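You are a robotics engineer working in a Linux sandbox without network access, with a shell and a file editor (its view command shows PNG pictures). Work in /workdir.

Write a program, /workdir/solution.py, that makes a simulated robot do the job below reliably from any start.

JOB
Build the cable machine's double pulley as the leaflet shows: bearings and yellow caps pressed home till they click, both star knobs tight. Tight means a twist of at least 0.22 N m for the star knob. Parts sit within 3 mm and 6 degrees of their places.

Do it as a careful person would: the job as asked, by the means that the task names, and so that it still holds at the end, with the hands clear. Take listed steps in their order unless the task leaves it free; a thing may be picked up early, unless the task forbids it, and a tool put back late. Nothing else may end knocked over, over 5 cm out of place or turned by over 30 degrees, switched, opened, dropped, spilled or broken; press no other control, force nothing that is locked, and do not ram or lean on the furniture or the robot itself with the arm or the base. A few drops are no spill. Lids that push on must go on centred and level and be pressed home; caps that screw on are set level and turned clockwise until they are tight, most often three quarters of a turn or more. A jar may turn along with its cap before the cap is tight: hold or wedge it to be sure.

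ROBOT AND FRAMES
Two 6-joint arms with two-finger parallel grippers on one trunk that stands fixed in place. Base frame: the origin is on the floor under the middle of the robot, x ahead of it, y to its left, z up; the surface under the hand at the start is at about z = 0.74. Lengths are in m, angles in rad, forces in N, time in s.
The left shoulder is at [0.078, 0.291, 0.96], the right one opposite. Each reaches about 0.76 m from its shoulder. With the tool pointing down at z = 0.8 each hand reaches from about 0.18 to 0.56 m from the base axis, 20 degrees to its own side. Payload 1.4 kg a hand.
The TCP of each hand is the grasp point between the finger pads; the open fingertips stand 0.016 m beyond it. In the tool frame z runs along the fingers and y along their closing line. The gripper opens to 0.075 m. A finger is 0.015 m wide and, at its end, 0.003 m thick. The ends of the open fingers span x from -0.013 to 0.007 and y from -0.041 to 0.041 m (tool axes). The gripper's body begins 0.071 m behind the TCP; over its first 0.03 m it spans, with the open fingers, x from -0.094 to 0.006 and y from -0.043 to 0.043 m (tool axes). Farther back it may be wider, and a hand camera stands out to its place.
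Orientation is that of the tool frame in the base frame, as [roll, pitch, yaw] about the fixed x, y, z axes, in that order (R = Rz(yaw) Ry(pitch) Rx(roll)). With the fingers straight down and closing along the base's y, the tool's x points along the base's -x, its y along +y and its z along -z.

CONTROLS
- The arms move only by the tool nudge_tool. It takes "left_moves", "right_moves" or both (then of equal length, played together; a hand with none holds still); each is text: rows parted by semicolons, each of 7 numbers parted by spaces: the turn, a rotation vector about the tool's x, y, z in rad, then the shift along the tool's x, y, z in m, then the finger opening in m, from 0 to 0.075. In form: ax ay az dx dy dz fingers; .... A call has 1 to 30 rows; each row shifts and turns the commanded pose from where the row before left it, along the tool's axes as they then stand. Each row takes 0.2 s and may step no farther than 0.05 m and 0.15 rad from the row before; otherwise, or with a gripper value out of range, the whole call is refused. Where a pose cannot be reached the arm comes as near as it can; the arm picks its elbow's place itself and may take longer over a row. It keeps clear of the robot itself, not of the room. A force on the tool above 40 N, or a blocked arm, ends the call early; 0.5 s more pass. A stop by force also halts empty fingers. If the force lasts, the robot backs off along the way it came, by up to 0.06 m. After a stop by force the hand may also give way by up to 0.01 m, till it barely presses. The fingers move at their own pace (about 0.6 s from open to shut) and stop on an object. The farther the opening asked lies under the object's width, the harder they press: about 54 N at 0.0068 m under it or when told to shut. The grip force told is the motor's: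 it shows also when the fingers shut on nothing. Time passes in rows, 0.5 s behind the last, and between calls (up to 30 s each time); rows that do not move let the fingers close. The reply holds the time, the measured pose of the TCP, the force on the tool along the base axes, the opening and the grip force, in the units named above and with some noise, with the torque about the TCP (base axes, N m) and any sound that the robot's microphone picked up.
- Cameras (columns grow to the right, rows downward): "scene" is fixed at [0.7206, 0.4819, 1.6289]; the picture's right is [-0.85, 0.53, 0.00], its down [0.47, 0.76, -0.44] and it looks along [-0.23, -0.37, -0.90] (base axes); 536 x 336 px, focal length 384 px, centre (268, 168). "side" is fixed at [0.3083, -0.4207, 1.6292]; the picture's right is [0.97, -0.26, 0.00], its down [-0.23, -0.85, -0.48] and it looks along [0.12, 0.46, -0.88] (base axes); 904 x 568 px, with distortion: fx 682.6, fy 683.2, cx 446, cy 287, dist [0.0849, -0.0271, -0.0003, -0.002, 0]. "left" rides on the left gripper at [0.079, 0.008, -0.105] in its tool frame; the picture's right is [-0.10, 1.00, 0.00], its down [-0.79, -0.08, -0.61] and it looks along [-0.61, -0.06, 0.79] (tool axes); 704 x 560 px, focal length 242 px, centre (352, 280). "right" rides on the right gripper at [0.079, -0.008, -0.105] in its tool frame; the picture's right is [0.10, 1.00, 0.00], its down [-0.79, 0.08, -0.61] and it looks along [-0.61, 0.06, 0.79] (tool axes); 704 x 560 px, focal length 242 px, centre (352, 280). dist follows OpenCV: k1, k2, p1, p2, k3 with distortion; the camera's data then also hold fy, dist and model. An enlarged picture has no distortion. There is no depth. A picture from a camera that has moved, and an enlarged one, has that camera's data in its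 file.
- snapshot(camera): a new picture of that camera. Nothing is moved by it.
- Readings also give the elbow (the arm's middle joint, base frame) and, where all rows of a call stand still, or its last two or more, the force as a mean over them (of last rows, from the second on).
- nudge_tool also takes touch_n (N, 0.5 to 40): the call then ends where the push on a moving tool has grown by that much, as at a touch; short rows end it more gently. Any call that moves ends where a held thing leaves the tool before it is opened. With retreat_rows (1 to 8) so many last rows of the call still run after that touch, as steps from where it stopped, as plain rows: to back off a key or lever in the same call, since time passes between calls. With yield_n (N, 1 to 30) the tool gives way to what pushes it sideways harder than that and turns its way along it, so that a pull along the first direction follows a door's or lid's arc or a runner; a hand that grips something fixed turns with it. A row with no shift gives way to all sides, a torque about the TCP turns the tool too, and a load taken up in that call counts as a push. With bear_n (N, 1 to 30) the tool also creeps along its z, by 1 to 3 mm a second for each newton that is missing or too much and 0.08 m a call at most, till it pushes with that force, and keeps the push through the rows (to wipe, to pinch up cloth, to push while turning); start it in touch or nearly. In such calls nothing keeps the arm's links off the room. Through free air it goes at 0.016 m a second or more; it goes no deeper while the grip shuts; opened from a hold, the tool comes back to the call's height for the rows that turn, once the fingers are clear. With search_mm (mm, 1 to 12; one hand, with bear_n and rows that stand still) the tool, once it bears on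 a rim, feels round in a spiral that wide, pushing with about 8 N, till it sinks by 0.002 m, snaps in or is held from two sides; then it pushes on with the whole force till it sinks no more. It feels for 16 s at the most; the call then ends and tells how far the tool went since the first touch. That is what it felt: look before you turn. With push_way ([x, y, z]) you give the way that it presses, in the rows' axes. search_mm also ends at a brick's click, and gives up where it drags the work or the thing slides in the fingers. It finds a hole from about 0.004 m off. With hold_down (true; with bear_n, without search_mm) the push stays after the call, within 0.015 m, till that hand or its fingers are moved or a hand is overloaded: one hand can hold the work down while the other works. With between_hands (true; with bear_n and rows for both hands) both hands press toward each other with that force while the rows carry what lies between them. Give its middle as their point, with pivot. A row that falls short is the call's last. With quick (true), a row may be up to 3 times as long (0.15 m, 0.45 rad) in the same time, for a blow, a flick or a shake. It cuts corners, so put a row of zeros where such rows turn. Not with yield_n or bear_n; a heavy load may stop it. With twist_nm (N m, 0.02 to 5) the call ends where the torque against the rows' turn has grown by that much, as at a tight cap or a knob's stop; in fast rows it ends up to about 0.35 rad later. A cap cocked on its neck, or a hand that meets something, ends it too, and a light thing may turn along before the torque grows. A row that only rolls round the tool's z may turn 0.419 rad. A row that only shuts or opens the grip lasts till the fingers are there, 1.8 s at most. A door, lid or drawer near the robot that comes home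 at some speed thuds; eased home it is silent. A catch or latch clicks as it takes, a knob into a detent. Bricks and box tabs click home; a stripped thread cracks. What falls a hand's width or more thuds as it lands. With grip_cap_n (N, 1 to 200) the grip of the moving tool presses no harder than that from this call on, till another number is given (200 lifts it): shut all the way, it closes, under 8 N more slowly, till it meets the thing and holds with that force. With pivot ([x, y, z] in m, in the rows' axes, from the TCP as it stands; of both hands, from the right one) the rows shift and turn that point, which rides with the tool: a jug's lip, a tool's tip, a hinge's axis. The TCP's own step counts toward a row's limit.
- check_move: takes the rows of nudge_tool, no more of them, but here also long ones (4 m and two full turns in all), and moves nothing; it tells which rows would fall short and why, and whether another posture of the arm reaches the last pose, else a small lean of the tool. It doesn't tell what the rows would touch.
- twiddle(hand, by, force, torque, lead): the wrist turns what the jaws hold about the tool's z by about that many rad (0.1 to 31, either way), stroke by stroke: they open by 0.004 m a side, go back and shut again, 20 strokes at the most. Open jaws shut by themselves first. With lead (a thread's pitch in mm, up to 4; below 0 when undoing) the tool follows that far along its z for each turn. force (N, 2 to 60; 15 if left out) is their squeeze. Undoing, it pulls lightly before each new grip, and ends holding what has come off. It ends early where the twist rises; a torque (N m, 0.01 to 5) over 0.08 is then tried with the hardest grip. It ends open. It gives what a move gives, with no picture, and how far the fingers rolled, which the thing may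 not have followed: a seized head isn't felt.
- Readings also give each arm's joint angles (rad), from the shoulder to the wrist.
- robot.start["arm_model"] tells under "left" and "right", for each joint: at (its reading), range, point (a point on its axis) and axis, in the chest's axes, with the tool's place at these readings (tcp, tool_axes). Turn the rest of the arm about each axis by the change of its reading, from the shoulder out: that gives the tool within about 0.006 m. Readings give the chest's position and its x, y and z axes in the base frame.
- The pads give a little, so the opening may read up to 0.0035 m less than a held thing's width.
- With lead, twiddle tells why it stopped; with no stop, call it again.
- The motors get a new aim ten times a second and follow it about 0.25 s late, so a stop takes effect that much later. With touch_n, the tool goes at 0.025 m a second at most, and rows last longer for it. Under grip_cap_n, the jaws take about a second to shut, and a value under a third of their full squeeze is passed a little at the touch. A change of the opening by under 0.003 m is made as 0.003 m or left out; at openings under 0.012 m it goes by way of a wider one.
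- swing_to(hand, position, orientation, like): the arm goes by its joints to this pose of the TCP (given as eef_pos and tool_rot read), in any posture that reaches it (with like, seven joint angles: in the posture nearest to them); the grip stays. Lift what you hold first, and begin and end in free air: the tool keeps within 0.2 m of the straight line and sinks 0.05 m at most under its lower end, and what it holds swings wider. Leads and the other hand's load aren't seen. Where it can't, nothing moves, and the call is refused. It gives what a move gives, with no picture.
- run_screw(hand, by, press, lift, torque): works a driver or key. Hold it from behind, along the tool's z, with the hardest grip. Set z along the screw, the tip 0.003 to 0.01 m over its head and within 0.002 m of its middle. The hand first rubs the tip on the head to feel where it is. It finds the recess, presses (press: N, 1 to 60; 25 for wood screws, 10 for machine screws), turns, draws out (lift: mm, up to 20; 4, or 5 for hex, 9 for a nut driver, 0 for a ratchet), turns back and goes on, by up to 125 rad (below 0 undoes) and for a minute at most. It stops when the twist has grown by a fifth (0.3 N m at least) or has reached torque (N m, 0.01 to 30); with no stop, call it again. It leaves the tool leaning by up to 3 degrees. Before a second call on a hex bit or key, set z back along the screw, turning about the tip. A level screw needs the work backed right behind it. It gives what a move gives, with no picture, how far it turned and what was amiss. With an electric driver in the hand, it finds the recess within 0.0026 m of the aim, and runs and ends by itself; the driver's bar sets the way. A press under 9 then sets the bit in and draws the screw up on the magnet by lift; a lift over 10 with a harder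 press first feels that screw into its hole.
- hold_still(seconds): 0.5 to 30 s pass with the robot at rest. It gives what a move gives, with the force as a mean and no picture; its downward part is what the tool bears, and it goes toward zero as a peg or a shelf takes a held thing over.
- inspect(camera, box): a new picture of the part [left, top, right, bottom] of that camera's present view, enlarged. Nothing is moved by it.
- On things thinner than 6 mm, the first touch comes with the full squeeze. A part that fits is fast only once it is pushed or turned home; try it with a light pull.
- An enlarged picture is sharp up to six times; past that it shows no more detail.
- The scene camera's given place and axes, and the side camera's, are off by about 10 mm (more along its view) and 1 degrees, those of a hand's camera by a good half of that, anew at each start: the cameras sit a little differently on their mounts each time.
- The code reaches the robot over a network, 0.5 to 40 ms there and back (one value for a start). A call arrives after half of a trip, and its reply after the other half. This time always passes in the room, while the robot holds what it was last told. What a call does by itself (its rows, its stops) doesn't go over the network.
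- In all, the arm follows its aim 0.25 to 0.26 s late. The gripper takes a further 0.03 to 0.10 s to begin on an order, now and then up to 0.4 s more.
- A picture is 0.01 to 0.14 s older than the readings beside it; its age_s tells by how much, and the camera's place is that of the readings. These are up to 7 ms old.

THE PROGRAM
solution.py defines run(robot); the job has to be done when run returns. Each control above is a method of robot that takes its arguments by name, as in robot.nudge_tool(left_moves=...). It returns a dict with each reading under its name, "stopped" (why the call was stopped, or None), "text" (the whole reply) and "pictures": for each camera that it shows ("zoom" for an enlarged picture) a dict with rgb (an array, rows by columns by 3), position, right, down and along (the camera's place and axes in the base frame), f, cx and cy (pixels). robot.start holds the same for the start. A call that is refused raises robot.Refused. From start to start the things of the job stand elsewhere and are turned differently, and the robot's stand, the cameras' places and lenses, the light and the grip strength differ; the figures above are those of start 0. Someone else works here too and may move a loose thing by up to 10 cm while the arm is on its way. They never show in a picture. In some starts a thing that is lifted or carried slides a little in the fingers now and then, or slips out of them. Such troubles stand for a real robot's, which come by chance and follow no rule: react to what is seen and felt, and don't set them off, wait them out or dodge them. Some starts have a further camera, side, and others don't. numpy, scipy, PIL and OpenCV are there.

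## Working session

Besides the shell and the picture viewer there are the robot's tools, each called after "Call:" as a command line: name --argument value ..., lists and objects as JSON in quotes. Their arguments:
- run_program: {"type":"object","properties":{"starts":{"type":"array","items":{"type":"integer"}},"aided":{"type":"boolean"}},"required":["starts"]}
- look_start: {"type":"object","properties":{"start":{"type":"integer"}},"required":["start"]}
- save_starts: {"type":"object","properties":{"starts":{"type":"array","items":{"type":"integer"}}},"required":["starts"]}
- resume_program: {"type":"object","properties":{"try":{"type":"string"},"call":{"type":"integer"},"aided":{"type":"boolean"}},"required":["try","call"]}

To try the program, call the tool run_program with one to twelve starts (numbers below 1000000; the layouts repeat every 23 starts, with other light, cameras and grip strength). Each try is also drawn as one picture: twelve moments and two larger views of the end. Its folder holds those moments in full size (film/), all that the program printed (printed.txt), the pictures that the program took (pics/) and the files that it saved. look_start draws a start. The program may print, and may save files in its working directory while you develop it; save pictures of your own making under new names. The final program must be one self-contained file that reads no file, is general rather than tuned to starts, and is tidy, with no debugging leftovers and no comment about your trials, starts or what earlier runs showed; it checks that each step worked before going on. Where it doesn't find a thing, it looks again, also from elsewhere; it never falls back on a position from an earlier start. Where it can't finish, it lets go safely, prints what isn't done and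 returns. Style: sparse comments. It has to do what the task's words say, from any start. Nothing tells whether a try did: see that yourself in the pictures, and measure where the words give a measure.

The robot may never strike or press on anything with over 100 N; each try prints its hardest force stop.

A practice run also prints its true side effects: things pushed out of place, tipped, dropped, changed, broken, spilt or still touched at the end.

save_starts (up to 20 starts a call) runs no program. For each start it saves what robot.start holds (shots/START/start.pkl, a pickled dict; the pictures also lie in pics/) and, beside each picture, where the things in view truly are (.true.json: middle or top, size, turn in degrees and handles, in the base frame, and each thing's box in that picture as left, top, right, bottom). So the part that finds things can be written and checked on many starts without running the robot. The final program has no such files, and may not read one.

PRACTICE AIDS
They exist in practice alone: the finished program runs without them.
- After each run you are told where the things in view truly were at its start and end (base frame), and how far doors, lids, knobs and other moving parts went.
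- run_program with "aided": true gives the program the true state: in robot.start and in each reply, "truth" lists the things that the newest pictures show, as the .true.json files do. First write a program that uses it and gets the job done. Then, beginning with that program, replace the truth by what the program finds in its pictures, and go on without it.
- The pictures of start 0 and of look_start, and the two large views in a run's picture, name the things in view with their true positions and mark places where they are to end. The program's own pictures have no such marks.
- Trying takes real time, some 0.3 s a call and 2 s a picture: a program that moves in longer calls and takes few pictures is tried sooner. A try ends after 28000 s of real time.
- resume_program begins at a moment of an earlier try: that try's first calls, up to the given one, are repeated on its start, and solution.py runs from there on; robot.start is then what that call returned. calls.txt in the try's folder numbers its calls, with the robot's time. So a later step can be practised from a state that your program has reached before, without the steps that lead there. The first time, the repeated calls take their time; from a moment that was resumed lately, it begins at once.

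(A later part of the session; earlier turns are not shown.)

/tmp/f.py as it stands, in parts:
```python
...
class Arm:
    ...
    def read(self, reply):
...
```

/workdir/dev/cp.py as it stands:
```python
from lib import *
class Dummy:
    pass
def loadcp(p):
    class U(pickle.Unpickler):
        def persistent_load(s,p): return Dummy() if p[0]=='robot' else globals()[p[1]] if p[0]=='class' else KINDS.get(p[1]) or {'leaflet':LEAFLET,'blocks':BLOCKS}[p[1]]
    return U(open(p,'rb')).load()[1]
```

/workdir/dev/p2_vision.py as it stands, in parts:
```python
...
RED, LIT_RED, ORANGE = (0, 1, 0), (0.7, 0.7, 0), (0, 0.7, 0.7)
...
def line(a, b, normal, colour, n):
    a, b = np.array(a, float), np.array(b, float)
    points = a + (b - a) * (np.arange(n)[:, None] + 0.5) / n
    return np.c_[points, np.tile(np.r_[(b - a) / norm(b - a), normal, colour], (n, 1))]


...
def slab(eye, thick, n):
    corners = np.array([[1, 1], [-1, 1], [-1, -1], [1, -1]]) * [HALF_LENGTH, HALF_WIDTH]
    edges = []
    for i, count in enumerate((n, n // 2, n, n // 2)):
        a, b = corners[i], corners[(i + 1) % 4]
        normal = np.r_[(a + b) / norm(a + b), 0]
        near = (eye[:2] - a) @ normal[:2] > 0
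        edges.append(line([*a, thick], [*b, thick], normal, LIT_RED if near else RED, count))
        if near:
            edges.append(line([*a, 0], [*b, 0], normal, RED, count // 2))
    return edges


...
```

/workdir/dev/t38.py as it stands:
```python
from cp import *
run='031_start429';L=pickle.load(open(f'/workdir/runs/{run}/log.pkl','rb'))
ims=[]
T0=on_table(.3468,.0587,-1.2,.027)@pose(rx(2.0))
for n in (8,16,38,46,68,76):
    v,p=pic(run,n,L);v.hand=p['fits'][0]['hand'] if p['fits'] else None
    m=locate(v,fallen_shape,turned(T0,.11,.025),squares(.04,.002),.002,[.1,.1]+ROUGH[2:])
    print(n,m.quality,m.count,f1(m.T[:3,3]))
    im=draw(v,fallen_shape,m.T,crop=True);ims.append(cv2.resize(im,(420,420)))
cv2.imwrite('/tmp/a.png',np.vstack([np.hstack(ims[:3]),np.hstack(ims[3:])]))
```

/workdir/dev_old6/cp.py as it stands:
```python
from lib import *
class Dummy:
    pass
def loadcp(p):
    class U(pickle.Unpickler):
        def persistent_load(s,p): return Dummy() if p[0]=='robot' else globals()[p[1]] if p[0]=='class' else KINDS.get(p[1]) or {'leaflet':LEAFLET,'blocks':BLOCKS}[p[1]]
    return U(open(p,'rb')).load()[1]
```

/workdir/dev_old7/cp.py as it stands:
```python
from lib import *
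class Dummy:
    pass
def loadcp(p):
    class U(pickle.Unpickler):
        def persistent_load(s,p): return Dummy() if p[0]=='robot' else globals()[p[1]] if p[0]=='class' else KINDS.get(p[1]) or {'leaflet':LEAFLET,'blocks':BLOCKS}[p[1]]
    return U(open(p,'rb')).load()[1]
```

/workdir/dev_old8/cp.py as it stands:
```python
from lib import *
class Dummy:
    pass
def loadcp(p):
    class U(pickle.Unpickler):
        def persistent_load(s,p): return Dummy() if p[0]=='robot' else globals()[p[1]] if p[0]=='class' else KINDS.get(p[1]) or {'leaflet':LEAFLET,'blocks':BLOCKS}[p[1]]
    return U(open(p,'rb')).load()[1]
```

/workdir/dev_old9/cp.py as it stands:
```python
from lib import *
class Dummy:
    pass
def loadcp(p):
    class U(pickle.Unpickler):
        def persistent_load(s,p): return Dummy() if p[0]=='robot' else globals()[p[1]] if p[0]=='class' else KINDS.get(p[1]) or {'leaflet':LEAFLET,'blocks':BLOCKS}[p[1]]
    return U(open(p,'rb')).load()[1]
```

```bash
cd /workdir/dev; sed -n 150,335p p2_vision.py; python3 - <<'E'
import cv2,numpy as np
ims=[cv2.resize(cv2.imread(f'/workdir/runs/031_start429/v{n:03d}.jpg'),(520,400)) for n in (8,16,38,46,68,76)]
cv2.imwrite('/tmp/a.png',np.vstack([np.hstack(ims[:3]),np.hstack(ims[3:])]))
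E
```

```text
                                    ((-6.78, 0, 13.5), (-23.48, 0.1, -6), (0, -s, 0), 14)):
                a, b = ((np.array(p) * MM + [0, opening / 2, 0]) * [1, s, 1] for p in (a, b))
                edges.append(line(a, b, normal, DARK, n))
        return edges, []
    return shape


def inside(P, solids, margin):
    hit = np.zeros(P.shape[:-1], bool)
    for contains in solids:
        hit |= contains(P, margin)
    return hit


# ---------------------------------------------------------------- pictures

RAY = np.r_[np.arange(0.6, 4, 0.7), np.arange(4, 30, 1.5), np.arange(30, 120, 3)] * MM


def sample(image, u):
    u = u.astype(np.float32)
    return cv2.remap(image, u[..., 0], u[..., 1], cv2.INTER_LINEAR, borderMode=cv2.BORDER_REPLICATE)


class Match:
    """A fitted pose with its information matrix and the share of edges found."""

    def __init__(self, T, information=np.zeros((6, 6)), quality=0.0, count=0):
        self.T, self.information, self.quality, self.count = T, information, quality, count

    def merit(self):
        return self.quality * np.sqrt(self.count)


class View:
    """One picture with its camera's pose, and what is known to stand in the way."""

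    def __init__(self, picture, T):
        self.rgb, self.f, self.T = picture['rgb'], picture['f'], T
        self.centre = np.array([picture['cx'], picture['cy']]) - 0.5
        self.size = np.array(self.rgb.shape[1::-1])
        self.hand, self.screens = None, []
        r, g, b = cv2.split(cv2.GaussianBlur(self.rgb.astype(np.float32), (0, 0), 0.7))
        self.features = cv2.merge([(r + g + b) / 3, 1.2 * (r - g), 1.2 * (g - b)])

    def project(self, P):
        X = apply(inv(self.T), P)
        return self.centre + self.f * X[..., :2] / np.maximum(X[..., 2:], 1e-3)

    def along_ray(self, p, height):
        """The point at a height above the table that this camera sees at the same pixel as p."""
        eye = self.T[:3, 3]
        return eye + (p - eye) * (TABLE + height - eye[2]) / (p[2] - eye[2])

    def level(self, T, height=0.0):
        """T slid along its line of sight till it lies flat at a height above the table."""
        return on_table(*self.along_ray(T[:3, 3], height)[:2], heading(T), height)

    def scale(self, p):
        """Pixels to a metre at p."""
        return self.f / max(apply(inv(self.T), p)[2], 0.03)

    def shows(self, P, border=3):
        u = self.project(P)
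        return (apply(inv(self.T), P)[..., 2] > 0.02) & ((u > border) & (u < self.size - 1 - border)).all(-1)

    def rays(self, P):
        way = self.T[:3, 3] - P
        return P[:, None] + RAY[:, None] * (way / norm(way)[:, None])[:, None]

    def screened(self, rays):
        hit = np.zeros(len(rays), bool)
        if self.hand is not None:
            tool, opening = self.hand
            way = rays[:, 0] - self.T[:3, 3]
            steps = np.arange(0.05, 0.16, 0.003)
            near_eye = self.T[:3, 3] + steps[:, None] * (way / norm(way)[:, None])[:, None]
            hit |= (hand_distance(apply(inv(tool), rays), opening) < np.minimum(0.03 * RAY, MM)).any(1)
            hit |= ((hand_distance(apply(inv(tool), near_eye), opening) < MM) & (steps < norm(way)[:, None] - 0.1)).any(1)
        for T, solids in self.screens:
            hit |= inside(apply(inv(T), rays), solids, 0.3 * MM).any(1)
        return hit

    def edges(self, shape, T):
        """The visible edge samples: points, their pixels, their normals in the picture, their colours."""
        edges, solids = shape(inv(T)[:3] @ self.T[:, 3])
        E = np.vstack(edges)
        E = E[self.shows(apply(T, E[:, :3]))]
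        rays = self.rays(apply(T, E[:, :3]))
        E = E[~(inside(apply(inv(T), rays), solids, -0.25 * MM).any(1) | self.screened(rays))]
        u, ahead, out = (self.project(apply(T, E[:, :3] + 1e-4 * w)) for w in (0, E[:, 3:6], E[:, 6:9]))
        n = (ahead - u)[:, ::-1] * [1, -1]
        n *= (np.where(np.sum(n * (out - u), axis=1) < 0, -1, 1) / (norm(n) + 1e-12))[:, None]
        return E[:, :3], u, n, E[:, 9:]

    def blurred(self, sigma):
        return self.features if sigma < 0.9 else cv2.GaussianBlur(self.features, (0, 0), sigma)

    @staticmethod
    def strength(step, brightness, colours):
        """How much a colour step looks like the expected edge."""
        signed = np.maximum(np.einsum('ijk,ik->ij', step, colours), 0)
        contrast = np.where(colours.any(1)[:, None], signed, norm(step)) / (brightness + 20)
        return np.sqrt(np.clip((contrast - 0.025) / 0.1, 0, None))

    def search(self, shape, T, shifts, step):
        """Scores the shape at T moved by each of the shifts, which lie a step apart."""
        P, _, n, colours = self.edges(shape, T)
        if len(P) < 10:
            return np.zeros(len(shifts))
        gap = max(1.0, 0.6 * step * self.scale(T[:3, 3]))
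        image = self.blurred(gap * 0.8)
        u = self.project(apply(T, P)[:, None] + shifts)
        a, b = sample(image, u - gap * n[:, None]), sample(image, u + gap * n[:, None])
        found = self.strength(a - b, (a[..., 0] + b[..., 0]) / 2, colours)
        return np.mean(np.minimum(found, 1.5) * ((u > 0) & (u < self.size - 1)).all(-1), axis=0)

    def peaks(self, u, n, colours, reach):
        """Candidate edges along each normal: their offsets in pixels and their strengths."""
        step = max(1.0, reach / 14)
        along = np.arange(-reach - 2 * step, reach + 2.5 * step, step)
        image, across = self.blurred(0.6 * step), n[:, ::-1] * [-1, 1]
        profile = sum(sample(image, (u + k * across)[:, None] + along[:, None] * n[:, None]) for k in (-1.5, 0, 1.5)) / 3
        s = self.strength(profile[:, :-2] - profile[:, 2:], profile[:, 1:-1, 0], colours) ** 2
        a, b, c = s[:, :-2], s[:, 1:-1], s[:, 2:]
        at = along[2:-2] + step * np.clip(0.5 * (a - c) / np.minimum(a - 2 * b + c, -1e-9), -0.5, 0.5)
        return at, np.where((b >= a) & (b > c), np.sqrt(b), 0)

    def fit(self, shape, T, sigma, reaches, prior=None, slack=0.2 * MM):
        """Pulls the shape onto the picture's edges; sigma tells how far its pose may stray from the prior."""
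        prior = T if prior is None else prior
        stiffness = np.diag(np.array(sigma, float) ** -2)
        for reach in reaches:
            P, u, n, colours = self.edges(shape, T)
            if len(P) < 12:
                return Match(T)
            reach = max(3.0, reach * self.scale(apply(T, P).mean(0)))
            at, strength = self.peaks(u, n, colours, reach)
            rows = np.arange(len(P))
            for spread in np.geomspace(0.6 * reach, max(0.8, 0.2 * reach), 5):
                X = apply(T, P)
                moved = np.sum((self.project(X) - u) * n, axis=1)
                best = np.argmax(np.minimum(strength, 1.6) * np.exp(-0.5 * ((at - moved[:, None]) / spread) ** 2), axis=1)
                error, found = at[rows, best] - moved, strength[rows, best]
                weight = np.minimum(found, 1) / (1 + (error / (0.6 * spread)) ** 2) ** 2 / (2 * spread) ** 2
                C = apply(inv(self.T), X)
                G = self.f / C[:, 2:] * np.c_[n, -np.sum(n * C[:, :2], axis=1) / C[:, 2]] @ self.T[:3, :3].T
                J = np.c_[np.cross(X - T[:3, 3], G), G]
                information = J.T @ (J * weight[:, None])
                T = changed(T, np.linalg.solve(information + stiffness, J.T @ (weight * error) - stiffness @ change(T, prior)))
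        good = (np.abs(error) < max(1.0, slack * self.scale(T[:3, 3]))) & (found > 0.3)
        return Match(T, information, good.mean(), good.sum())


def told_pose(picture):
    U, _, V = np.linalg.svd(np.array([picture['right'], picture['down'], picture['along']]).T)
    return pose(U @ V, picture['position'])


def photograph(robot, camera, T, at=None, zoom=1.0):
    """A view from the camera that stands at T, enlarged round a point."""
    if zoom <= 1:
        return View(robot.snapshot(camera=camera)['pictures'][camera], T)
    lens = robot.start['pictures'][camera]
    size, X = np.array(lens['rgb'].shape[1::-1]), apply(inv(T), at)
    half = np.round(size / 2 / zoom)
    middle = np.round(np.clip([lens['cx'], lens['cy']] + lens['f'] * X[:2] / max(X[2], 0.01), half, size - half))
    box = [int(v) for v in (*(middle - half), *(middle + half))]
    return View(robot.inspect(camera=camera, box=box)['pictures']['zoom'], T)


def panorama(robot, camera, T, n):
    """The camera's whole view, put together from n by n enlarged pictures."""
    lens = robot.start['pictures'][camera]
    size = np.array(lens['rgb'].shape[1::-1])
    rgb, centre = np.zeros((*size[::-1] * n, 3), np.uint8), n * np.array([lens['cx'], lens['cy']])
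    tile = size // n + 4
    for i, j in np.ndindex(n, n):
        corner = (size - tile) * [i, j] // (n - 1)
        picture = robot.inspect(camera=camera, box=[int(v) for v in (*corner, *(corner + tile))])['pictures']['zoom']
        scale = n * lens['f'] / picture['f']
        M = np.c_[scale * np.eye(2), centre - 0.5 - scale * (np.array([picture['cx'], picture['cy']]) - 0.5)]
        cv2.warpAffine(picture['rgb'], M, rgb.shape[1::-1], rgb, borderMode=cv2.BORDER_TRANSPARENT)
    return View({'rgb': rgb, 'f': n * lens['f'], 'cx': centre[0], 'cy': centre[1]}, T)
```

View /tmp/a.png

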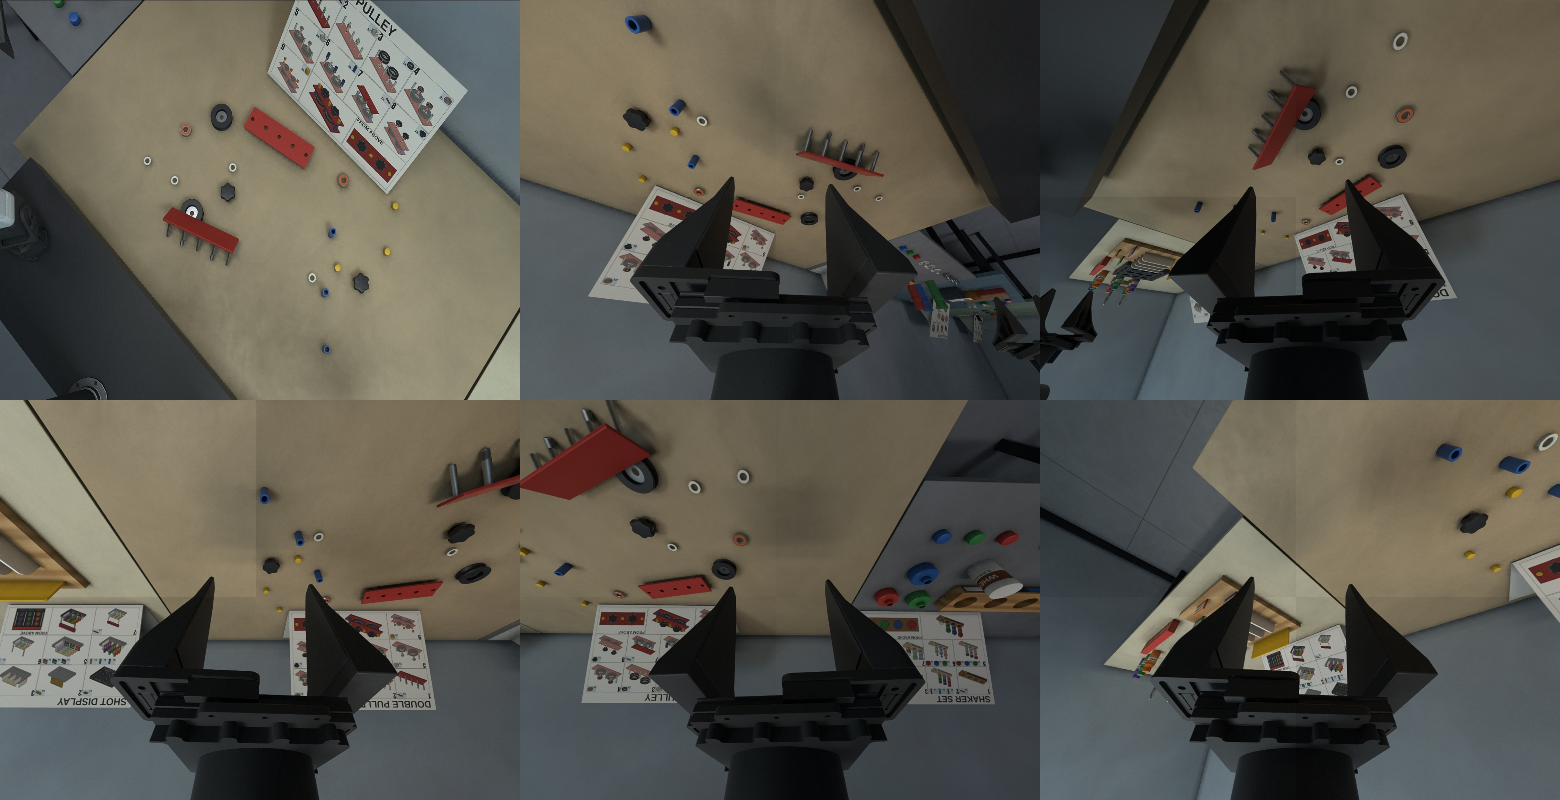

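```bash
cd /workdir/dev; cat ed.py; python3 - <<'E'
s=open('p2_vision.py').read()
s=s.replace("""    edges = []
    for i, count in enumerate((n, n // 2, n, n // 2)):""","""    edges, front = [], thick * (eye[2] > 0)
    for i, count in enumerate((n, n // 2, n, n // 2)):""")
s=s.replace("line([*a, thick], [*b, thick], normal, LIT_RED","line([*a, front], [*b, front], normal, LIT_RED")
s=s.replace("line([*a, 0], [*b, 0], normal, RED, count // 2)","line([*a, thick - front], [*b, thick - front], normal, RED, count // 2)")
open('p2_vision.py','w').write(s)
E
sed -i 's/(8,16,38,46,68,76)/(8,16,38,46,68,8)/' t38.py; python3 t38.py
```

```text
def sub(f,a,b,n=1):
    s=open(f).read(); assert s.count(a)>=1,(f,a); s=s.replace(a,b) if n==0 else s.replace(a,b,n); open(f,'w').write(s)
def between(f,a,b,new):
    s=open(f).read(); i=s.index(a); j=s.index(b,i) if b else len(s); open(f,'w').write(s[:i]+new+s[j:])
8 0.5308310991957105 198 [345.7 57.6 777.3]
16 0.39429928741092635 166 [351.6 63.1 758.6]
38 0.41711229946524064 156 [341.1 69.3 772.9]
46 0.39 78 [347.7 52.8 765.7]
68 0.3460410557184751 118 [334.0 53.4 757.7]
8 0.5308310991957105 198 [345.7 57.6 777.3]
```

View /tmp/a.png

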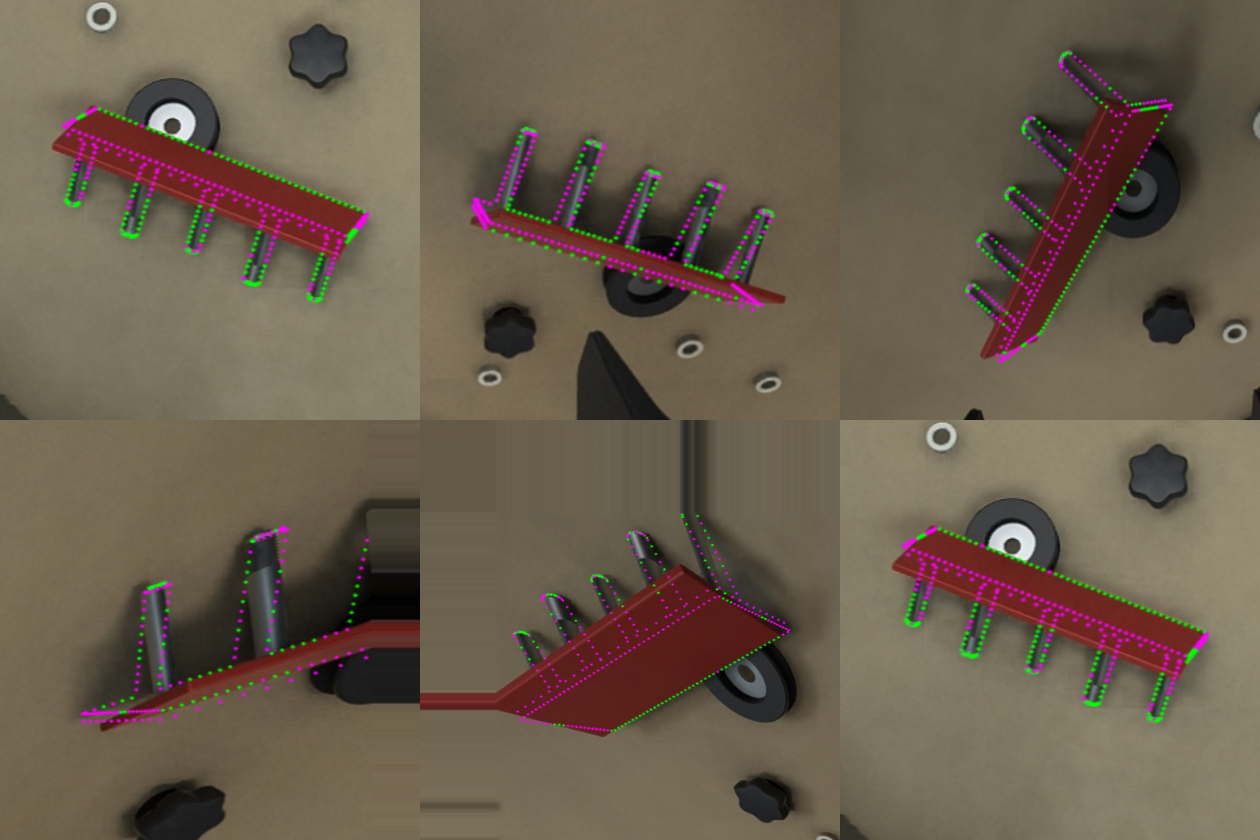

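```bash
cd /workdir/dev; sed -i 's/T0=on_table(.3468,.0587,-1.2,.027)@pose(rx(2.0))/T0=on_table(.34,.056,-1.2,.042)@pose(rx(2.25))/' t38.py; sed -i 's/print(n,m.quality,m.count,f1(m.T\[:3,3\]))/print(n,m.quality,m.count,f1(m.T[:3,3]),np.arctan2(m.T[2,1],m.T[2,2]),m.T[2,0])/' t38.py; python3 t38.py
```

```text
8 0.6803519061583577 232 [339.4 57.3 776.8] 2.2871483500607876 -0.006417401011192218
16 0.6356589147286822 246 [342.8 58.0 776.7] 2.3004942362515344 -0.010697121979893172
38 0.6695652173913044 231 [336.0 64.7 777.1] 2.274941234909063 -0.040709322347142744
46 0.6896551724137931 120 [339.7 50.9 776.1] 2.2818357924010844 0.010841966936416389
68 0.7871621621621622 233 [327.5 56.4 776.0] 2.2650180101332333 -0.024244949108997146
8 0.6803519061583577 232 [339.4 57.3 776.8] 2.2871483500607876 -0.006417401011192218
```

View /tmp/a.png

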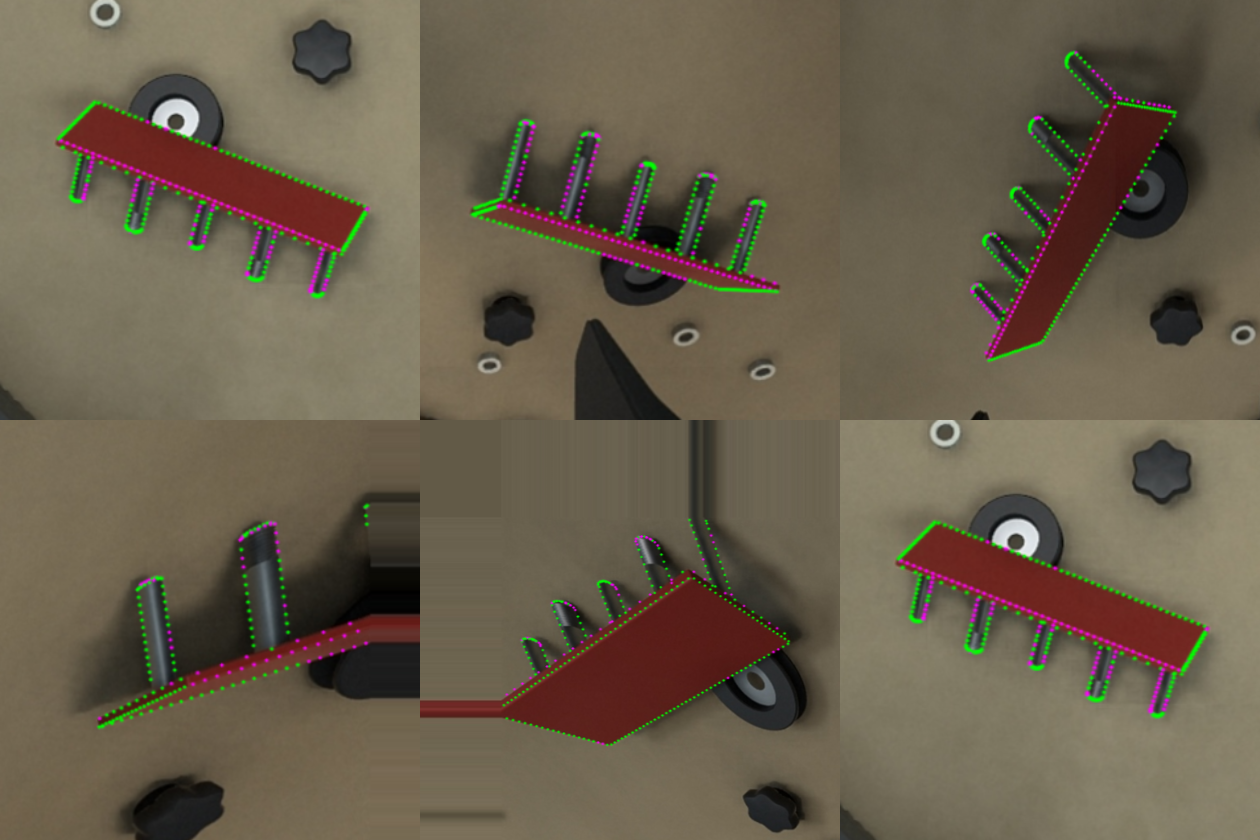

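```bash
cd /workdir/dev; cat t37.py; cat cp.py; cat hooks.py; cat e6.py; cat mk.sh
```

```text
from cp import *
VERB[0]=1
run='031_start429';L=pickle.load(open(f'/workdir/runs/{run}/log.pkl','rb'))
ims=[]
for n in [i for i,p in enumerate(L['PICS']) if p.get('panorama') and 7<i<84]:
    v,p=pic(run,n,L);v.hand=p['fits'][0]['hand'] if p['fits'] else None
    VERB[0]=0;t=time.time()
    ms=Ground(v).slabs(fallen_shape,0,PLATE_TOP,[Thing(COVER,on_table(.623,.051,np.radians(-78),.014))],rolls=(0, -0.2, 0.2, -0.4, 0.4, -1.75, 1.75, -1.97, 1.97))
    print(n,p['side'],'%.0f s'%(time.time()-t),[(f1(m.T[:3,3]),'%.2f %.2f q %.2f n %d'%(heading(m.T),np.arctan2(m.T[2,1],m.T[2,2]),m.quality,m.count)) for m in ms])
from lib import *
class Dummy:
    pass
def loadcp(p):
    class U(pickle.Unpickler):
        def persistent_load(s,p): return Dummy() if p[0]=='robot' else globals()[p[1]] if p[0]=='class' else KINDS.get(p[1]) or {'leaflet':LEAFLET,'blocks':BLOCKS}[p[1]]
    return U(open(p,'rb')).load()[1]


# ================= development hooks
import pickle, time, sys, re, base64, traceback
np.set_printoptions(precision=4, suppress=True, linewidth=170)
LOG = []; PICS = []; CALLS = [0]; T0 = time.time()
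def f1(v, k=1e3): return '[' + ' '.join('%.1f' % x for x in np.ravel(v) * k) + ']'
_out = open('out.txt', 'w')
def log(*a):
    print('%d/%d' % (CALLS[0], len(PICS)), *a, file=_out); _out.flush()
class Counting:
    def __init__(s, r): s.r = r; s.start = r.start; s.Refused = r.Refused; s.time = 0
    def __getattr__(s, k):
        def f(**kw):
            try: r = getattr(s.r, k)(**kw)
            except s.Refused as e: log('   ! REFUSED', k, str(e)[:200]); raise
            finally: CALLS[0] += 1
            s.time = r.get('time', s.time)
            if k in ('nudge_tool', 'swing_to', 'twiddle'):
                extra = [l for l in r['text'].split('\n') if not re.match(r'(time|chest|stops so far|(left|right)(_| joints allow))', l)]
                if extra: log('   !', ' | '.join(extra)[:260])
            return r
        return f
_play = Arm.play
def _logged(self, aims, openings=None, **o):
    q0, a0 = self.q.copy(), self.aim.copy()
    try: _play(self, aims, openings, **o)
    finally:
        LOG.append(dict(side=self.side, q0=q0, a0=a0, aims=np.array(aims), q=self.q.copy(), w=self.width, g=self.opening, wrench=self.wrench, by=sys._getframe(1).f_code.co_name, call=CALLS[0], tool=self.tool()))
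Arm.play = _logged
_photograph = photograph
def photograph(robot, camera, T, at=None, zoom=1.0):
    v = _photograph(robot, camera, T, at, zoom); v.no = len(PICS)
    PICS.append(dict(side=camera, f=v.f, centre=v.centre, T=v.T, fits=[], call=CALLS[0]))
    cv2.imwrite('v%03d.jpg' % v.no, v.rgb[:, :, ::-1], [1, 97])
    return v
_panorama = panorama
def panorama(robot, camera, T, n):
    v = _panorama(robot, camera, T, n); v.no = len(PICS)
    PICS.append(dict(side=camera, f=v.f, centre=v.centre, T=v.T, fits=[], call=CALLS[0], panorama=n))
    cv2.imwrite('v%03d.jpg' % v.no, v.rgb[:, :, ::-1], [1, 97])
    return v
_assembly = assembly
def assembly(mounted, hiding=()):
    s = _assembly(mounted, hiding); s.__name__ = 'assembly'; s.parts = [[(p.kind.name, p.T) for p in g] for g in (mounted, hiding)]
    return s
_fit = View.fit
_names = lambda solids: next((k.name for k in NAMES.values() if k.solids is solids), None)
def _fitted(self, shape, T, sigma, reaches, prior=None, slack=0.2 * MM):
    m = _fit(self, shape, T, sigma, reaches, prior, slack)
    if hasattr(self, 'no'): PICS[self.no]['fits'].append(dict(shape=shape.__name__, parts=getattr(shape, 'parts', None), T0=T, T=m.T, quality=m.quality, count=m.count, sigma=sigma, reaches=reaches, screens=[(T, _names(s)) for T, s in self.screens], cam=self.T, hand=self.hand))
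    return m
View.fit = _fitted
NAMES = {'axle spacer': SPACER, 'cable sheave': SHEAVE, 'ball bearing': BEARING, 'guard sleeve': SLEEVE, 'star knob': KNOB, 'post cap': CAP, 'cover plate': COVER, 'axle plate': PLATE}
class _Pickler(pickle.Pickler):
    def persistent_id(s, o):
        if isinstance(o, Kind): return ('kind', o.name)
        if isinstance(o, Counting): return ('robot', 0)
        if isinstance(o, type) and globals().get(o.__name__) is o and o.__module__ == Job.__module__: return ('class', o.__name__)
def checkpoint(job):
    log('CHECKPOINT', len(job.mounted), 'sim %.0f real %.0f cpu %.0f' % (job.robot.time, time.time() - T0, time.process_time()))
    with open('cp%04d.pkl' % CALLS[0], 'wb') as f: _Pickler(f).dump((CALLS[0], job, job.robot.start['pictures']))
    dump()
def restore(robot, paths):
    class U(pickle.Unpickler):
        def persistent_load(s, p): return robot if p[0] == 'robot' else globals()[p[1]] if p[0] == 'class' else next(k for k in NAMES.values() if k.name == p[1])
    options = [U(open(p, 'rb')).load() for p in paths]
    CALLS[0], job, pictures = min(options, key=lambda o: sum(norm(fk(a.side, a.q)[:3, 3] - robot.start[a.side + '_eef_pos']) for a in o[1].arms))
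    robot.start = dict(robot.start, pictures=pictures)
    return job
def dump(): pickle.dump(dict(LOG=LOG, PICS=PICS), open('log.pkl', 'wb'))
def from_truth(job):
    T = job.robot.snapshot(camera='scene')['truth'] + job.robot.start['truth']; out = []
    for t in T:
        k = NAMES[t['name']]; c = t['centre']
        if not any(o.kind is k and norm(o.T[:2, 3] - c[:2]) < .005 for o in out):
            out.append(Thing(k, on_table(c[0], c[1], np.radians(t['yaw']) if k in (PLATE, COVER, KNOB) else 0, .014 if k is COVER else 0)))
    job.plate = [o for o in out if o.kind is PLATE][0]; job.loose = [o for o in out if o.kind is not PLATE]
RESUME=[]
STEP_SET={}
def run(robot):
  robot=Counting(robot)
  try:
    sel=STEP_SET.get(round(robot.start['left_eef_pos'][0],2))
    if sel:
        STEPS[:]=[STEPS[i] for i in sel]+[s for i,s in enumerate(STEPS) if i not in sel]
        _m=Job.mount
        def m(s,*a):
            if len(s.mounted)>=len(sel): s.finish();raise KeyError('enough')
            _m(s,*a)
        Job.mount=m
    if RESUME:
        job=restore(robot,RESUME)
        try:
            for step in STEPS[len(job.mounted):]: checkpoint(job);job.mount(*step)
        except Failed as e: log('FAILED',e)
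    else: job=Job(robot)
    work(job,robot)
    log('END',len(job.mounted),'sim %.0f real %.0f cpu %.0f' % (robot.time, time.time() - T0, time.process_time()))
  except Exception:
    log('CRASH',traceback.format_exc()[-1200:]);print('CRASH')
  finally: dump()
#!/bin/bash
# mk.sh [experiment files]: builds solution.py
cd /workdir/dev; cat $(ls p[1-9]_*.py) "$@" > ../solution.py; python3 -m py_compile ../solution.py && wc -l ../solution.py
```

```bash
cd /workdir/dev; cat p3_arm.py
```

```text
# ---------------------------------------------------------------- calibration

class Calibration:
    """Kalman filter over each arm's joint offsets, sag, camera mount and shift, and the axle plate's place."""
    MEAN = np.r_[0, -8, 0, 0, 0, 0, 0.7, 2.2, 2.4, 4, [0] * 9] * 1e-3
    PRIOR = np.r_[9, 14, 14, 55, 35, 45, 0.8, 1.3, 1.6, 2.5, [7] * 3, 3.8, 3.8, 7, [1.3] * 3] * 1e-3
    PLAY = np.array([2.5, 1.5, 1.5, 2.0, 3.0, 3.5]) * 1e-3
    # With the hand straight ahead at mid reach, the offsets turn the tool but hardly shift it.
    MID_REACH = np.array([0, 0.42, 1.85, 0.87, np.pi / 2, 0])

    def __init__(self):
        self.x = np.r_[self.MEAN, self.MEAN, 0, 0, 0]
        self.P = np.diag(np.r_[self.PRIOR, self.PRIOR, 1, 1, 1] ** 2)
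        self.shifts = {side: self.shift(side, self.x) for side in SIGN}

    def of(self, side, x):
        return (self.x if x is None else x)[:-3].reshape(2, -1)[list(SIGN).index(side)]

    def link_error(self, side, q, x=None):
        x, load = self.of(side, x), gravity_load(side, q)
        return x[:6] + np.r_[0, x[6:10] * [load[1], load[2], np.tanh(load[3] / 0.2), np.tanh(load[4] / 0.1)], 0]

    def shift(self, side, x=None):
        if x is None:
            return self.shifts[side]
        q = self.MID_REACH
        return (fk(side, q) - fk(side, q + self.link_error(side, q, x)))[:3, 3] + self.of(side, x)[16:]

    def tool(self, side, q, x=None):
        return shifted(fk(side, q + self.link_error(side, q, x)), self.shift(side, x))

    def mount(self, side, x=None):
        return nominal_mount(side) @ changed(pose(), self.of(side, x)[10:16])

    def camera(self, side, q, x=None):
        return self.tool(side, q, x) @ self.mount(side, x)

    def plate(self):
        return on_table(*self.x[-3:])

    def plate_moved(self, T, shift, angle):
        self.x[-3:] = T[0, 3], T[1, 3], heading(T)
        self.P[-3:, -3:] += np.diag([shift, shift, angle]) ** 2

    def update(self, residual, noise):
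        x = self.x.copy()
        for _ in range(3):
            r = residual(x)
            H = np.array([residual(x + 1e-5 * e) - r for e in np.eye(len(x))]).T / 1e-5
            gain = self.P @ H.T @ np.linalg.inv(H @ self.P @ H.T + noise)
            x = self.x - gain @ (r + H @ (self.x - x))
        keep = np.eye(len(x)) - gain @ H
        self.x, self.P = x, keep @ self.P @ keep.T + gain @ noise @ gain.T
        self.shifts = {side: self.shift(side, x) for side in SIGN}

    def see_fingers(self, side, view, match):
        seen = inv(view.T) @ match.T
        self.update(lambda x: change(view.T @ inv(self.mount(side, x)), view.T @ seen),
                    np.linalg.inv(match.information + np.eye(6)) + np.diag([4e-3] * 3 + [1e-4] * 3) ** 2)

    def see_plate(self, side, q, view, match):
        seen = inv(view.T) @ match.T
        J = jacobian(side, q, apply(inv(self.tool(side, q)), match.T[:3, 3])) * self.PLAY
        self.update(lambda x: change(self.camera(side, q, x) @ seen, on_table(*x[-3:])),
                    np.linalg.inv(match.information + np.eye(6)) + J @ J.T + np.diag([1e-3] * 3 + [3e-4] * 3) ** 2)


# ---------------------------------------------------------------- arms

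STIFFNESS = np.array([80.0, 80.0, 80.0, 10.0, 10.0, 10.0])
FRICTION_BAND = np.array([9, 27, 17, 22, 19, 14]) * 1e-3
BREAKAWAY = np.array([12, 32, 23, 25, 19, 15]) * 1e-3
SHOULDER_ONLY = np.eye(6)[1]
OPEN = 0.075


class Stopped(Failed):
    """A move ended early."""


class Arm:
    """One arm, driven by its joints so that their friction can be allowed for."""

    def __init__(self, robot, side, calibration):
        self.robot, self.side, self.calibration = robot, side, calibration
        self.band = {1: FRICTION_BAND.copy(), -1: FRICTION_BAND.copy()}
        self.breakaway = {1: BREAKAWAY.copy(), -1: BREAKAWAY.copy()}
        self.clicks, self.calibrated, self.aim_known, self.torques = 0, False, False, []
        self.read(robot.start)
        self.aim, self.opening = self.q.copy(), OPEN
        self.load, self.in_hand, self.held_width, self.weight = None, None, None, 0.0

    def read(self, reply):
        q = np.delete(np.array(reply[self.side + '_joint angles'], float), 2)
        told = pose(Rotation.from_euler('xyz', reply[self.side + '_tool_rot']).as_matrix(), reply[self.side + '_eef_pos'])
        weight = 1 / np.array([7e-4] * 3 + [1e-4] * 3)
        J = jacobian(self.side, q) * weight[:, None]
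        self.q = q + np.linalg.solve(J.T @ J + np.eye(6) / 6e-4 ** 2, J.T @ (weight * change(told, fk(self.side, q))))
        self.width = reply[self.side + '_gripper_width']
        self.grip = reply[self.side + '_grasp_force']
        self.wrench = np.r_[reply[self.side + '_ft_torque'], reply[self.side + '_wrist_force']]
        self.text = reply['text']
        self.clicks += any('snap' in line or 'click' in line for line in self.text.split('\n') if line.startswith('heard'))

    def tool(self, q=None):
        return self.calibration.tool(self.side, self.q if q is None else q)

    def holds(self):
        return abs(self.width - self.held_width) < 0.003

    def solve(self, T, margin=0.0):
        """Joint readings that truly put the tool at T, or None."""
        true = ik(self.side, shifted(T, -self.calibration.shift(self.side)))
        if true is None:
            return None
        q = true - self.calibration.link_error(self.side, true)
        return q if (q > Q_LOW + margin).all() and (q < Q_HIGH - margin).all() else None

    def need(self, T):
        q = self.solve(T)
        if q is None:
            raise Failed(f'the {self.side} arm does not reach')
        return q

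    def effort(self, q, force):
        """How far the aim must lie beyond q for the fingertips to exert a force."""
        return jacobian(self.side, q, TIP)[3:].T @ force / STIFFNESS

    def drag(self, q):
        """Each joint's friction at q against that at mid reach: the shoulder's grows with its load."""
        return 1 + SHOULDER_ONLY * 0.08 * (abs(gravity_load(self.side, q)[1]) + 0.4 * self.weight - 7.5)

    def rest(self, q, way=0):
        """The aim in the middle of the friction band round q, or at its edge for joints that move."""
        lead = (self.band[1] - self.band[-1]) / 2 + way * (self.band[1] + self.band[-1]) / 2
        return q + lead * self.drag(q) + self.effort(q, self.weight * UP)

    def swing(self, q):
        """Moves by an absolute command, after which the aim is known for sure."""
        T = fk(self.side, q)
        self.read(self.robot.swing_to(hand=self.side, position=T[:3, 3].tolist(), like=np.insert(q, 2, 0).tolist(),
                                      orientation=Rotation.from_matrix(T[:3, :3]).as_euler('xyz').tolist()))
        self.aim, self.aim_known = q.copy(), True

    def play(self, aims, openings=None, **options):
        """Sends joint aims, one a row."""
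        rows, before = [], fk(self.side, self.aim)
        for i, aim in enumerate(aims):
            aim = np.clip(aim, Q_LOW - 0.055, Q_HIGH + 0.055)
            T = fk(self.side, aim)
            d = change(T, before)
            parts = int(max(1, np.ceil(norm(d[:3]) / 0.145), np.ceil(norm(d[3:]) / 0.048)))
            opening = self.opening if openings is None else openings[i]
            for _ in range(parts):
                R = before[:3, :3].T
                rows.append((np.r_[R @ d[:3] / parts, R @ d[3:] / parts, np.clip(opening, 0, OPEN)], aim))
                before = changed(before, d / parts)
        for i in range(0, len(rows), 30):
            batch = rows[i:i + 30]
            moves = '; '.join(' '.join(f'{v:.7f}' for v in row) for row, _ in batch)
            reply = self.robot.nudge_tool(**{self.side + '_moves': moves}, **options)
            self.read(reply)
            self.aim, self.opening = batch[-1][1], batch[-1][0][6]
            if reply['stopped'] or 'out of reach' in reply['text']:
                self.aim, self.aim_known = self.q.copy(), False
                raise Stopped(reply['stopped'] or f'the {self.side} arm does not reach')

    def leading(self, path):
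        """Aims for a list of joint readings that lead each joint by its friction, and each joint's last way."""
        way, turning_point, aims = np.zeros(6), self.q, []
        for q in path:
            moving = np.abs(q - turning_point) > 0.002
            way = np.where(moving, np.sign(q - turning_point), way)
            turning_point = np.where(moving, q, turning_point)
            aims.append(self.rest(q, way))
        return aims, way

    def follow(self, path, opening=None, free=True):
        """Runs along a list of joint readings; in free air, learns the friction from where it ends."""
        aims, way = self.leading(path)
        last_stretch = path[-1] - np.vstack([self.q, path])[-min(4, len(path) + 1)]
        aims += [aims[-1]] * 2 + [self.rest(path[-1])]
        self.play(aims, None if opening is None else [opening] * len(aims))
        if free and self.weight < 2:
            for j in np.flatnonzero(last_stretch * way > 0.012):
                band = self.band[int(way[j])]
                short = np.clip(way[j] * (path[-1][j] - self.q[j]), -0.01, 0.01)
                band[j] = np.clip(band[j] + 0.4 * short, 0.3 * FRICTION_BAND[j], 2 * FRICTION_BAND[j])

    def straight(self, T, step=0.012, since=None):
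        """Joint readings along the straight line to T."""
        since = self.tool() if since is None else since
        d = change(T, since)
        n = int(max(1, np.ceil(norm(d[3:]) / step), np.ceil(norm(d[:3]) / (8 * step))))
        between = [self.solve(changed(since, d * k / n)) for k in range(1, n)]
        return [q for q in between if q is not None] + [self.need(T)]

    def pulse(self, dq):
        """Shifts joints by less than they slip: a short kick past the friction, then back to its middle."""
        before, way = self.q, np.sign(dq)
        push = np.where(way > 0, self.breakaway[1], self.breakaway[-1]) * self.drag(before) + 1.3 * np.abs(dq)
        kick = np.where(way == 0, self.rest(before), before + way * push + self.effort(before, self.weight * UP))
        self.play([kick, kick, self.rest(before + dq)])
        moved = (self.q - before) * way
        for j in np.flatnonzero(way):
            breakaway = self.breakaway[int(way[j])]
            short = max(0.004, abs(dq[j])) if moved[j] < 0.0007 else 0.7 * (abs(dq[j]) - moved[j])
            breakaway[j] = np.clip(breakaway[j] + np.clip(short, -0.005, 0.005), 0.4 * BREAKAWAY[j], 1.8 * BREAKAWAY[j])

    def poised(self, T, gap):
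        """The joint readings from which the shoulder alone lowers the tool by gap to T."""
        q = self.need(T)
        return q + SHOULDER_ONLY * gap / jacobian(self.side, q, TIP)[5, 1]

    def miss(self, T, point, gap):
        """How far a point of the tool is from being poised over T (sideways, in height, in heading), and its Jacobian."""
        J = jacobian(self.side, self.q, point)
        skew = np.eye(6)[[3, 4, 5, 2]]
        skew[:2, 5] = -J[3:5, 1] / J[5, 1]
        return skew @ change(T @ pose(p=point), self.tool() @ pose(p=point)) + [0, 0, gap, 0], skew @ J

    def coarseness(self):
        """How much less finely than usual the arm moves as it nears full stretch."""
        return np.clip(1 + 6 * (0.95 - self.q[2]), 1, 2.5)

    def landed(self, before):
        """Whether the elbow has given way to the shoulder since these joint readings, as when the tool rests on something."""
        rise = jacobian(self.side, self.q, TIP)[5] * (self.q - before)
        return rise[1] < 0 and (rise[2] > 0.6 * MM or self.q[2] < before[2] - 0.004) and abs(rise.sum()) < 0.6 * MM

    def trim(self, T, point, gap, sideways, upward, heading_error=1.0):
        """Poises a point of the tool over its place at T, within these tolerances; tells whether it is still in free air."""
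        coarse, free = self.coarseness(), True
        gap += (coarse - 1) * upward
        far_off = np.array([6, 14, 8, 18, 18, 14]) * 1e-3 * coarse ** np.array([0, 2, 2, 2, 0, 0])
        for attempt in range(14):
            miss, J = self.miss(T, point, gap)
            astray = norm(miss[:2]) > sideways
            wrong = np.array([astray, astray, free and abs(miss[2]) > coarse * upward, abs(miss[3]) > heading_error])
            dq = self.poised(T, gap) - self.q
            if attempt < 3 and (np.abs(dq) > far_off).any():
                dq[np.abs(dq) < 0.003] = 0
            elif not wrong.any():
                break
            else:
                wrong[:2] |= wrong[3]
                joints, dq = np.array([3, 4, 1, 5])[wrong], np.zeros(6)
                dq[joints] = np.linalg.solve(J[wrong][:, joints], miss[wrong])
                dq[:5] *= np.abs(dq[:5]) * norm(J[:3, :5].T) > 0.5 * sideways
            before = self.q
            self.pulse(dq)
            free &= not (dq[1] > 0 == dq[2] and self.landed(before))
        return free

    def dip(self, height):
        """Lowers the fingertips by the shoulder alone, which keeps them on a known arc."""
        dq = SHOULDER_ONLY * -height / jacobian(self.side, self.q, TIP)[5, 1]
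        self.follow([self.q + dq * k for k in (0.35, 0.7, 1.0)], free=False)

    def feel(self, depth, sway, swivel=0.0):
        """Bears down lightly by the shoulder while the wrist circles, so that the chamfers guide the load."""
        effort = self.effort(self.q, -UP * STIFFNESS[1] * depth / jacobian(self.side, self.q, TIP)[5, 1] ** 2)
        goal = self.rest(self.q, SHOULDER_ONLY) + effort
        reach = (self.band[1] + self.band[-1]) / 2 + np.array([0, 0, 0, sway, 1.3 * sway, swivel])
        circle = [goal + reach * [0, 0, 0, np.cos(a), np.sin(a), np.cos(a / 2) * (swivel > 0)] for a in np.arange(16) * np.pi / 4]
        self.play([goal] + circle + [goal, goal, self.rest(self.q) + SHOULDER_ONLY * effort])

    def bear(self, force):
        """Presses the fingertips, already in touch, straight down."""
        effort = self.effort(self.q, -force * UP)
        goal = self.rest(self.q, np.clip(effort / 0.015, -1, 1)) + effort
        self.play(list(np.linspace(self.aim, goal, 7)[1:]) + [goal] * 2)

    def push_along(self, path, force):
        """Runs along a list of joint readings while the fingertips exert a force."""
        aims = [aim + self.effort(q, force) for aim, q in zip(self.leading(path)[0], path)]
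        self.play(aims + [aims[-1]] * 2)

    def relax(self):
        self.play(list(np.linspace(self.aim, self.rest(self.q), 2 + int(np.abs(self.aim - self.q).max() / 0.04))[1:]))

    def set_opening(self, opening):
        steps = list(np.linspace(self.opening, opening, 2 + int(abs(opening - self.opening) / 0.005))[1:]) + [opening] * 2
        self.play([self.aim] * len(steps), steps)

    def look(self, at=None, zoom=1.0):
        """A picture from the hand camera, enlarged round a point."""
        view = photograph(self.robot, self.side, self.calibration.camera(self.side, self.q), at, zoom)
        view.hand = self.tool(), self.width
        return view
```

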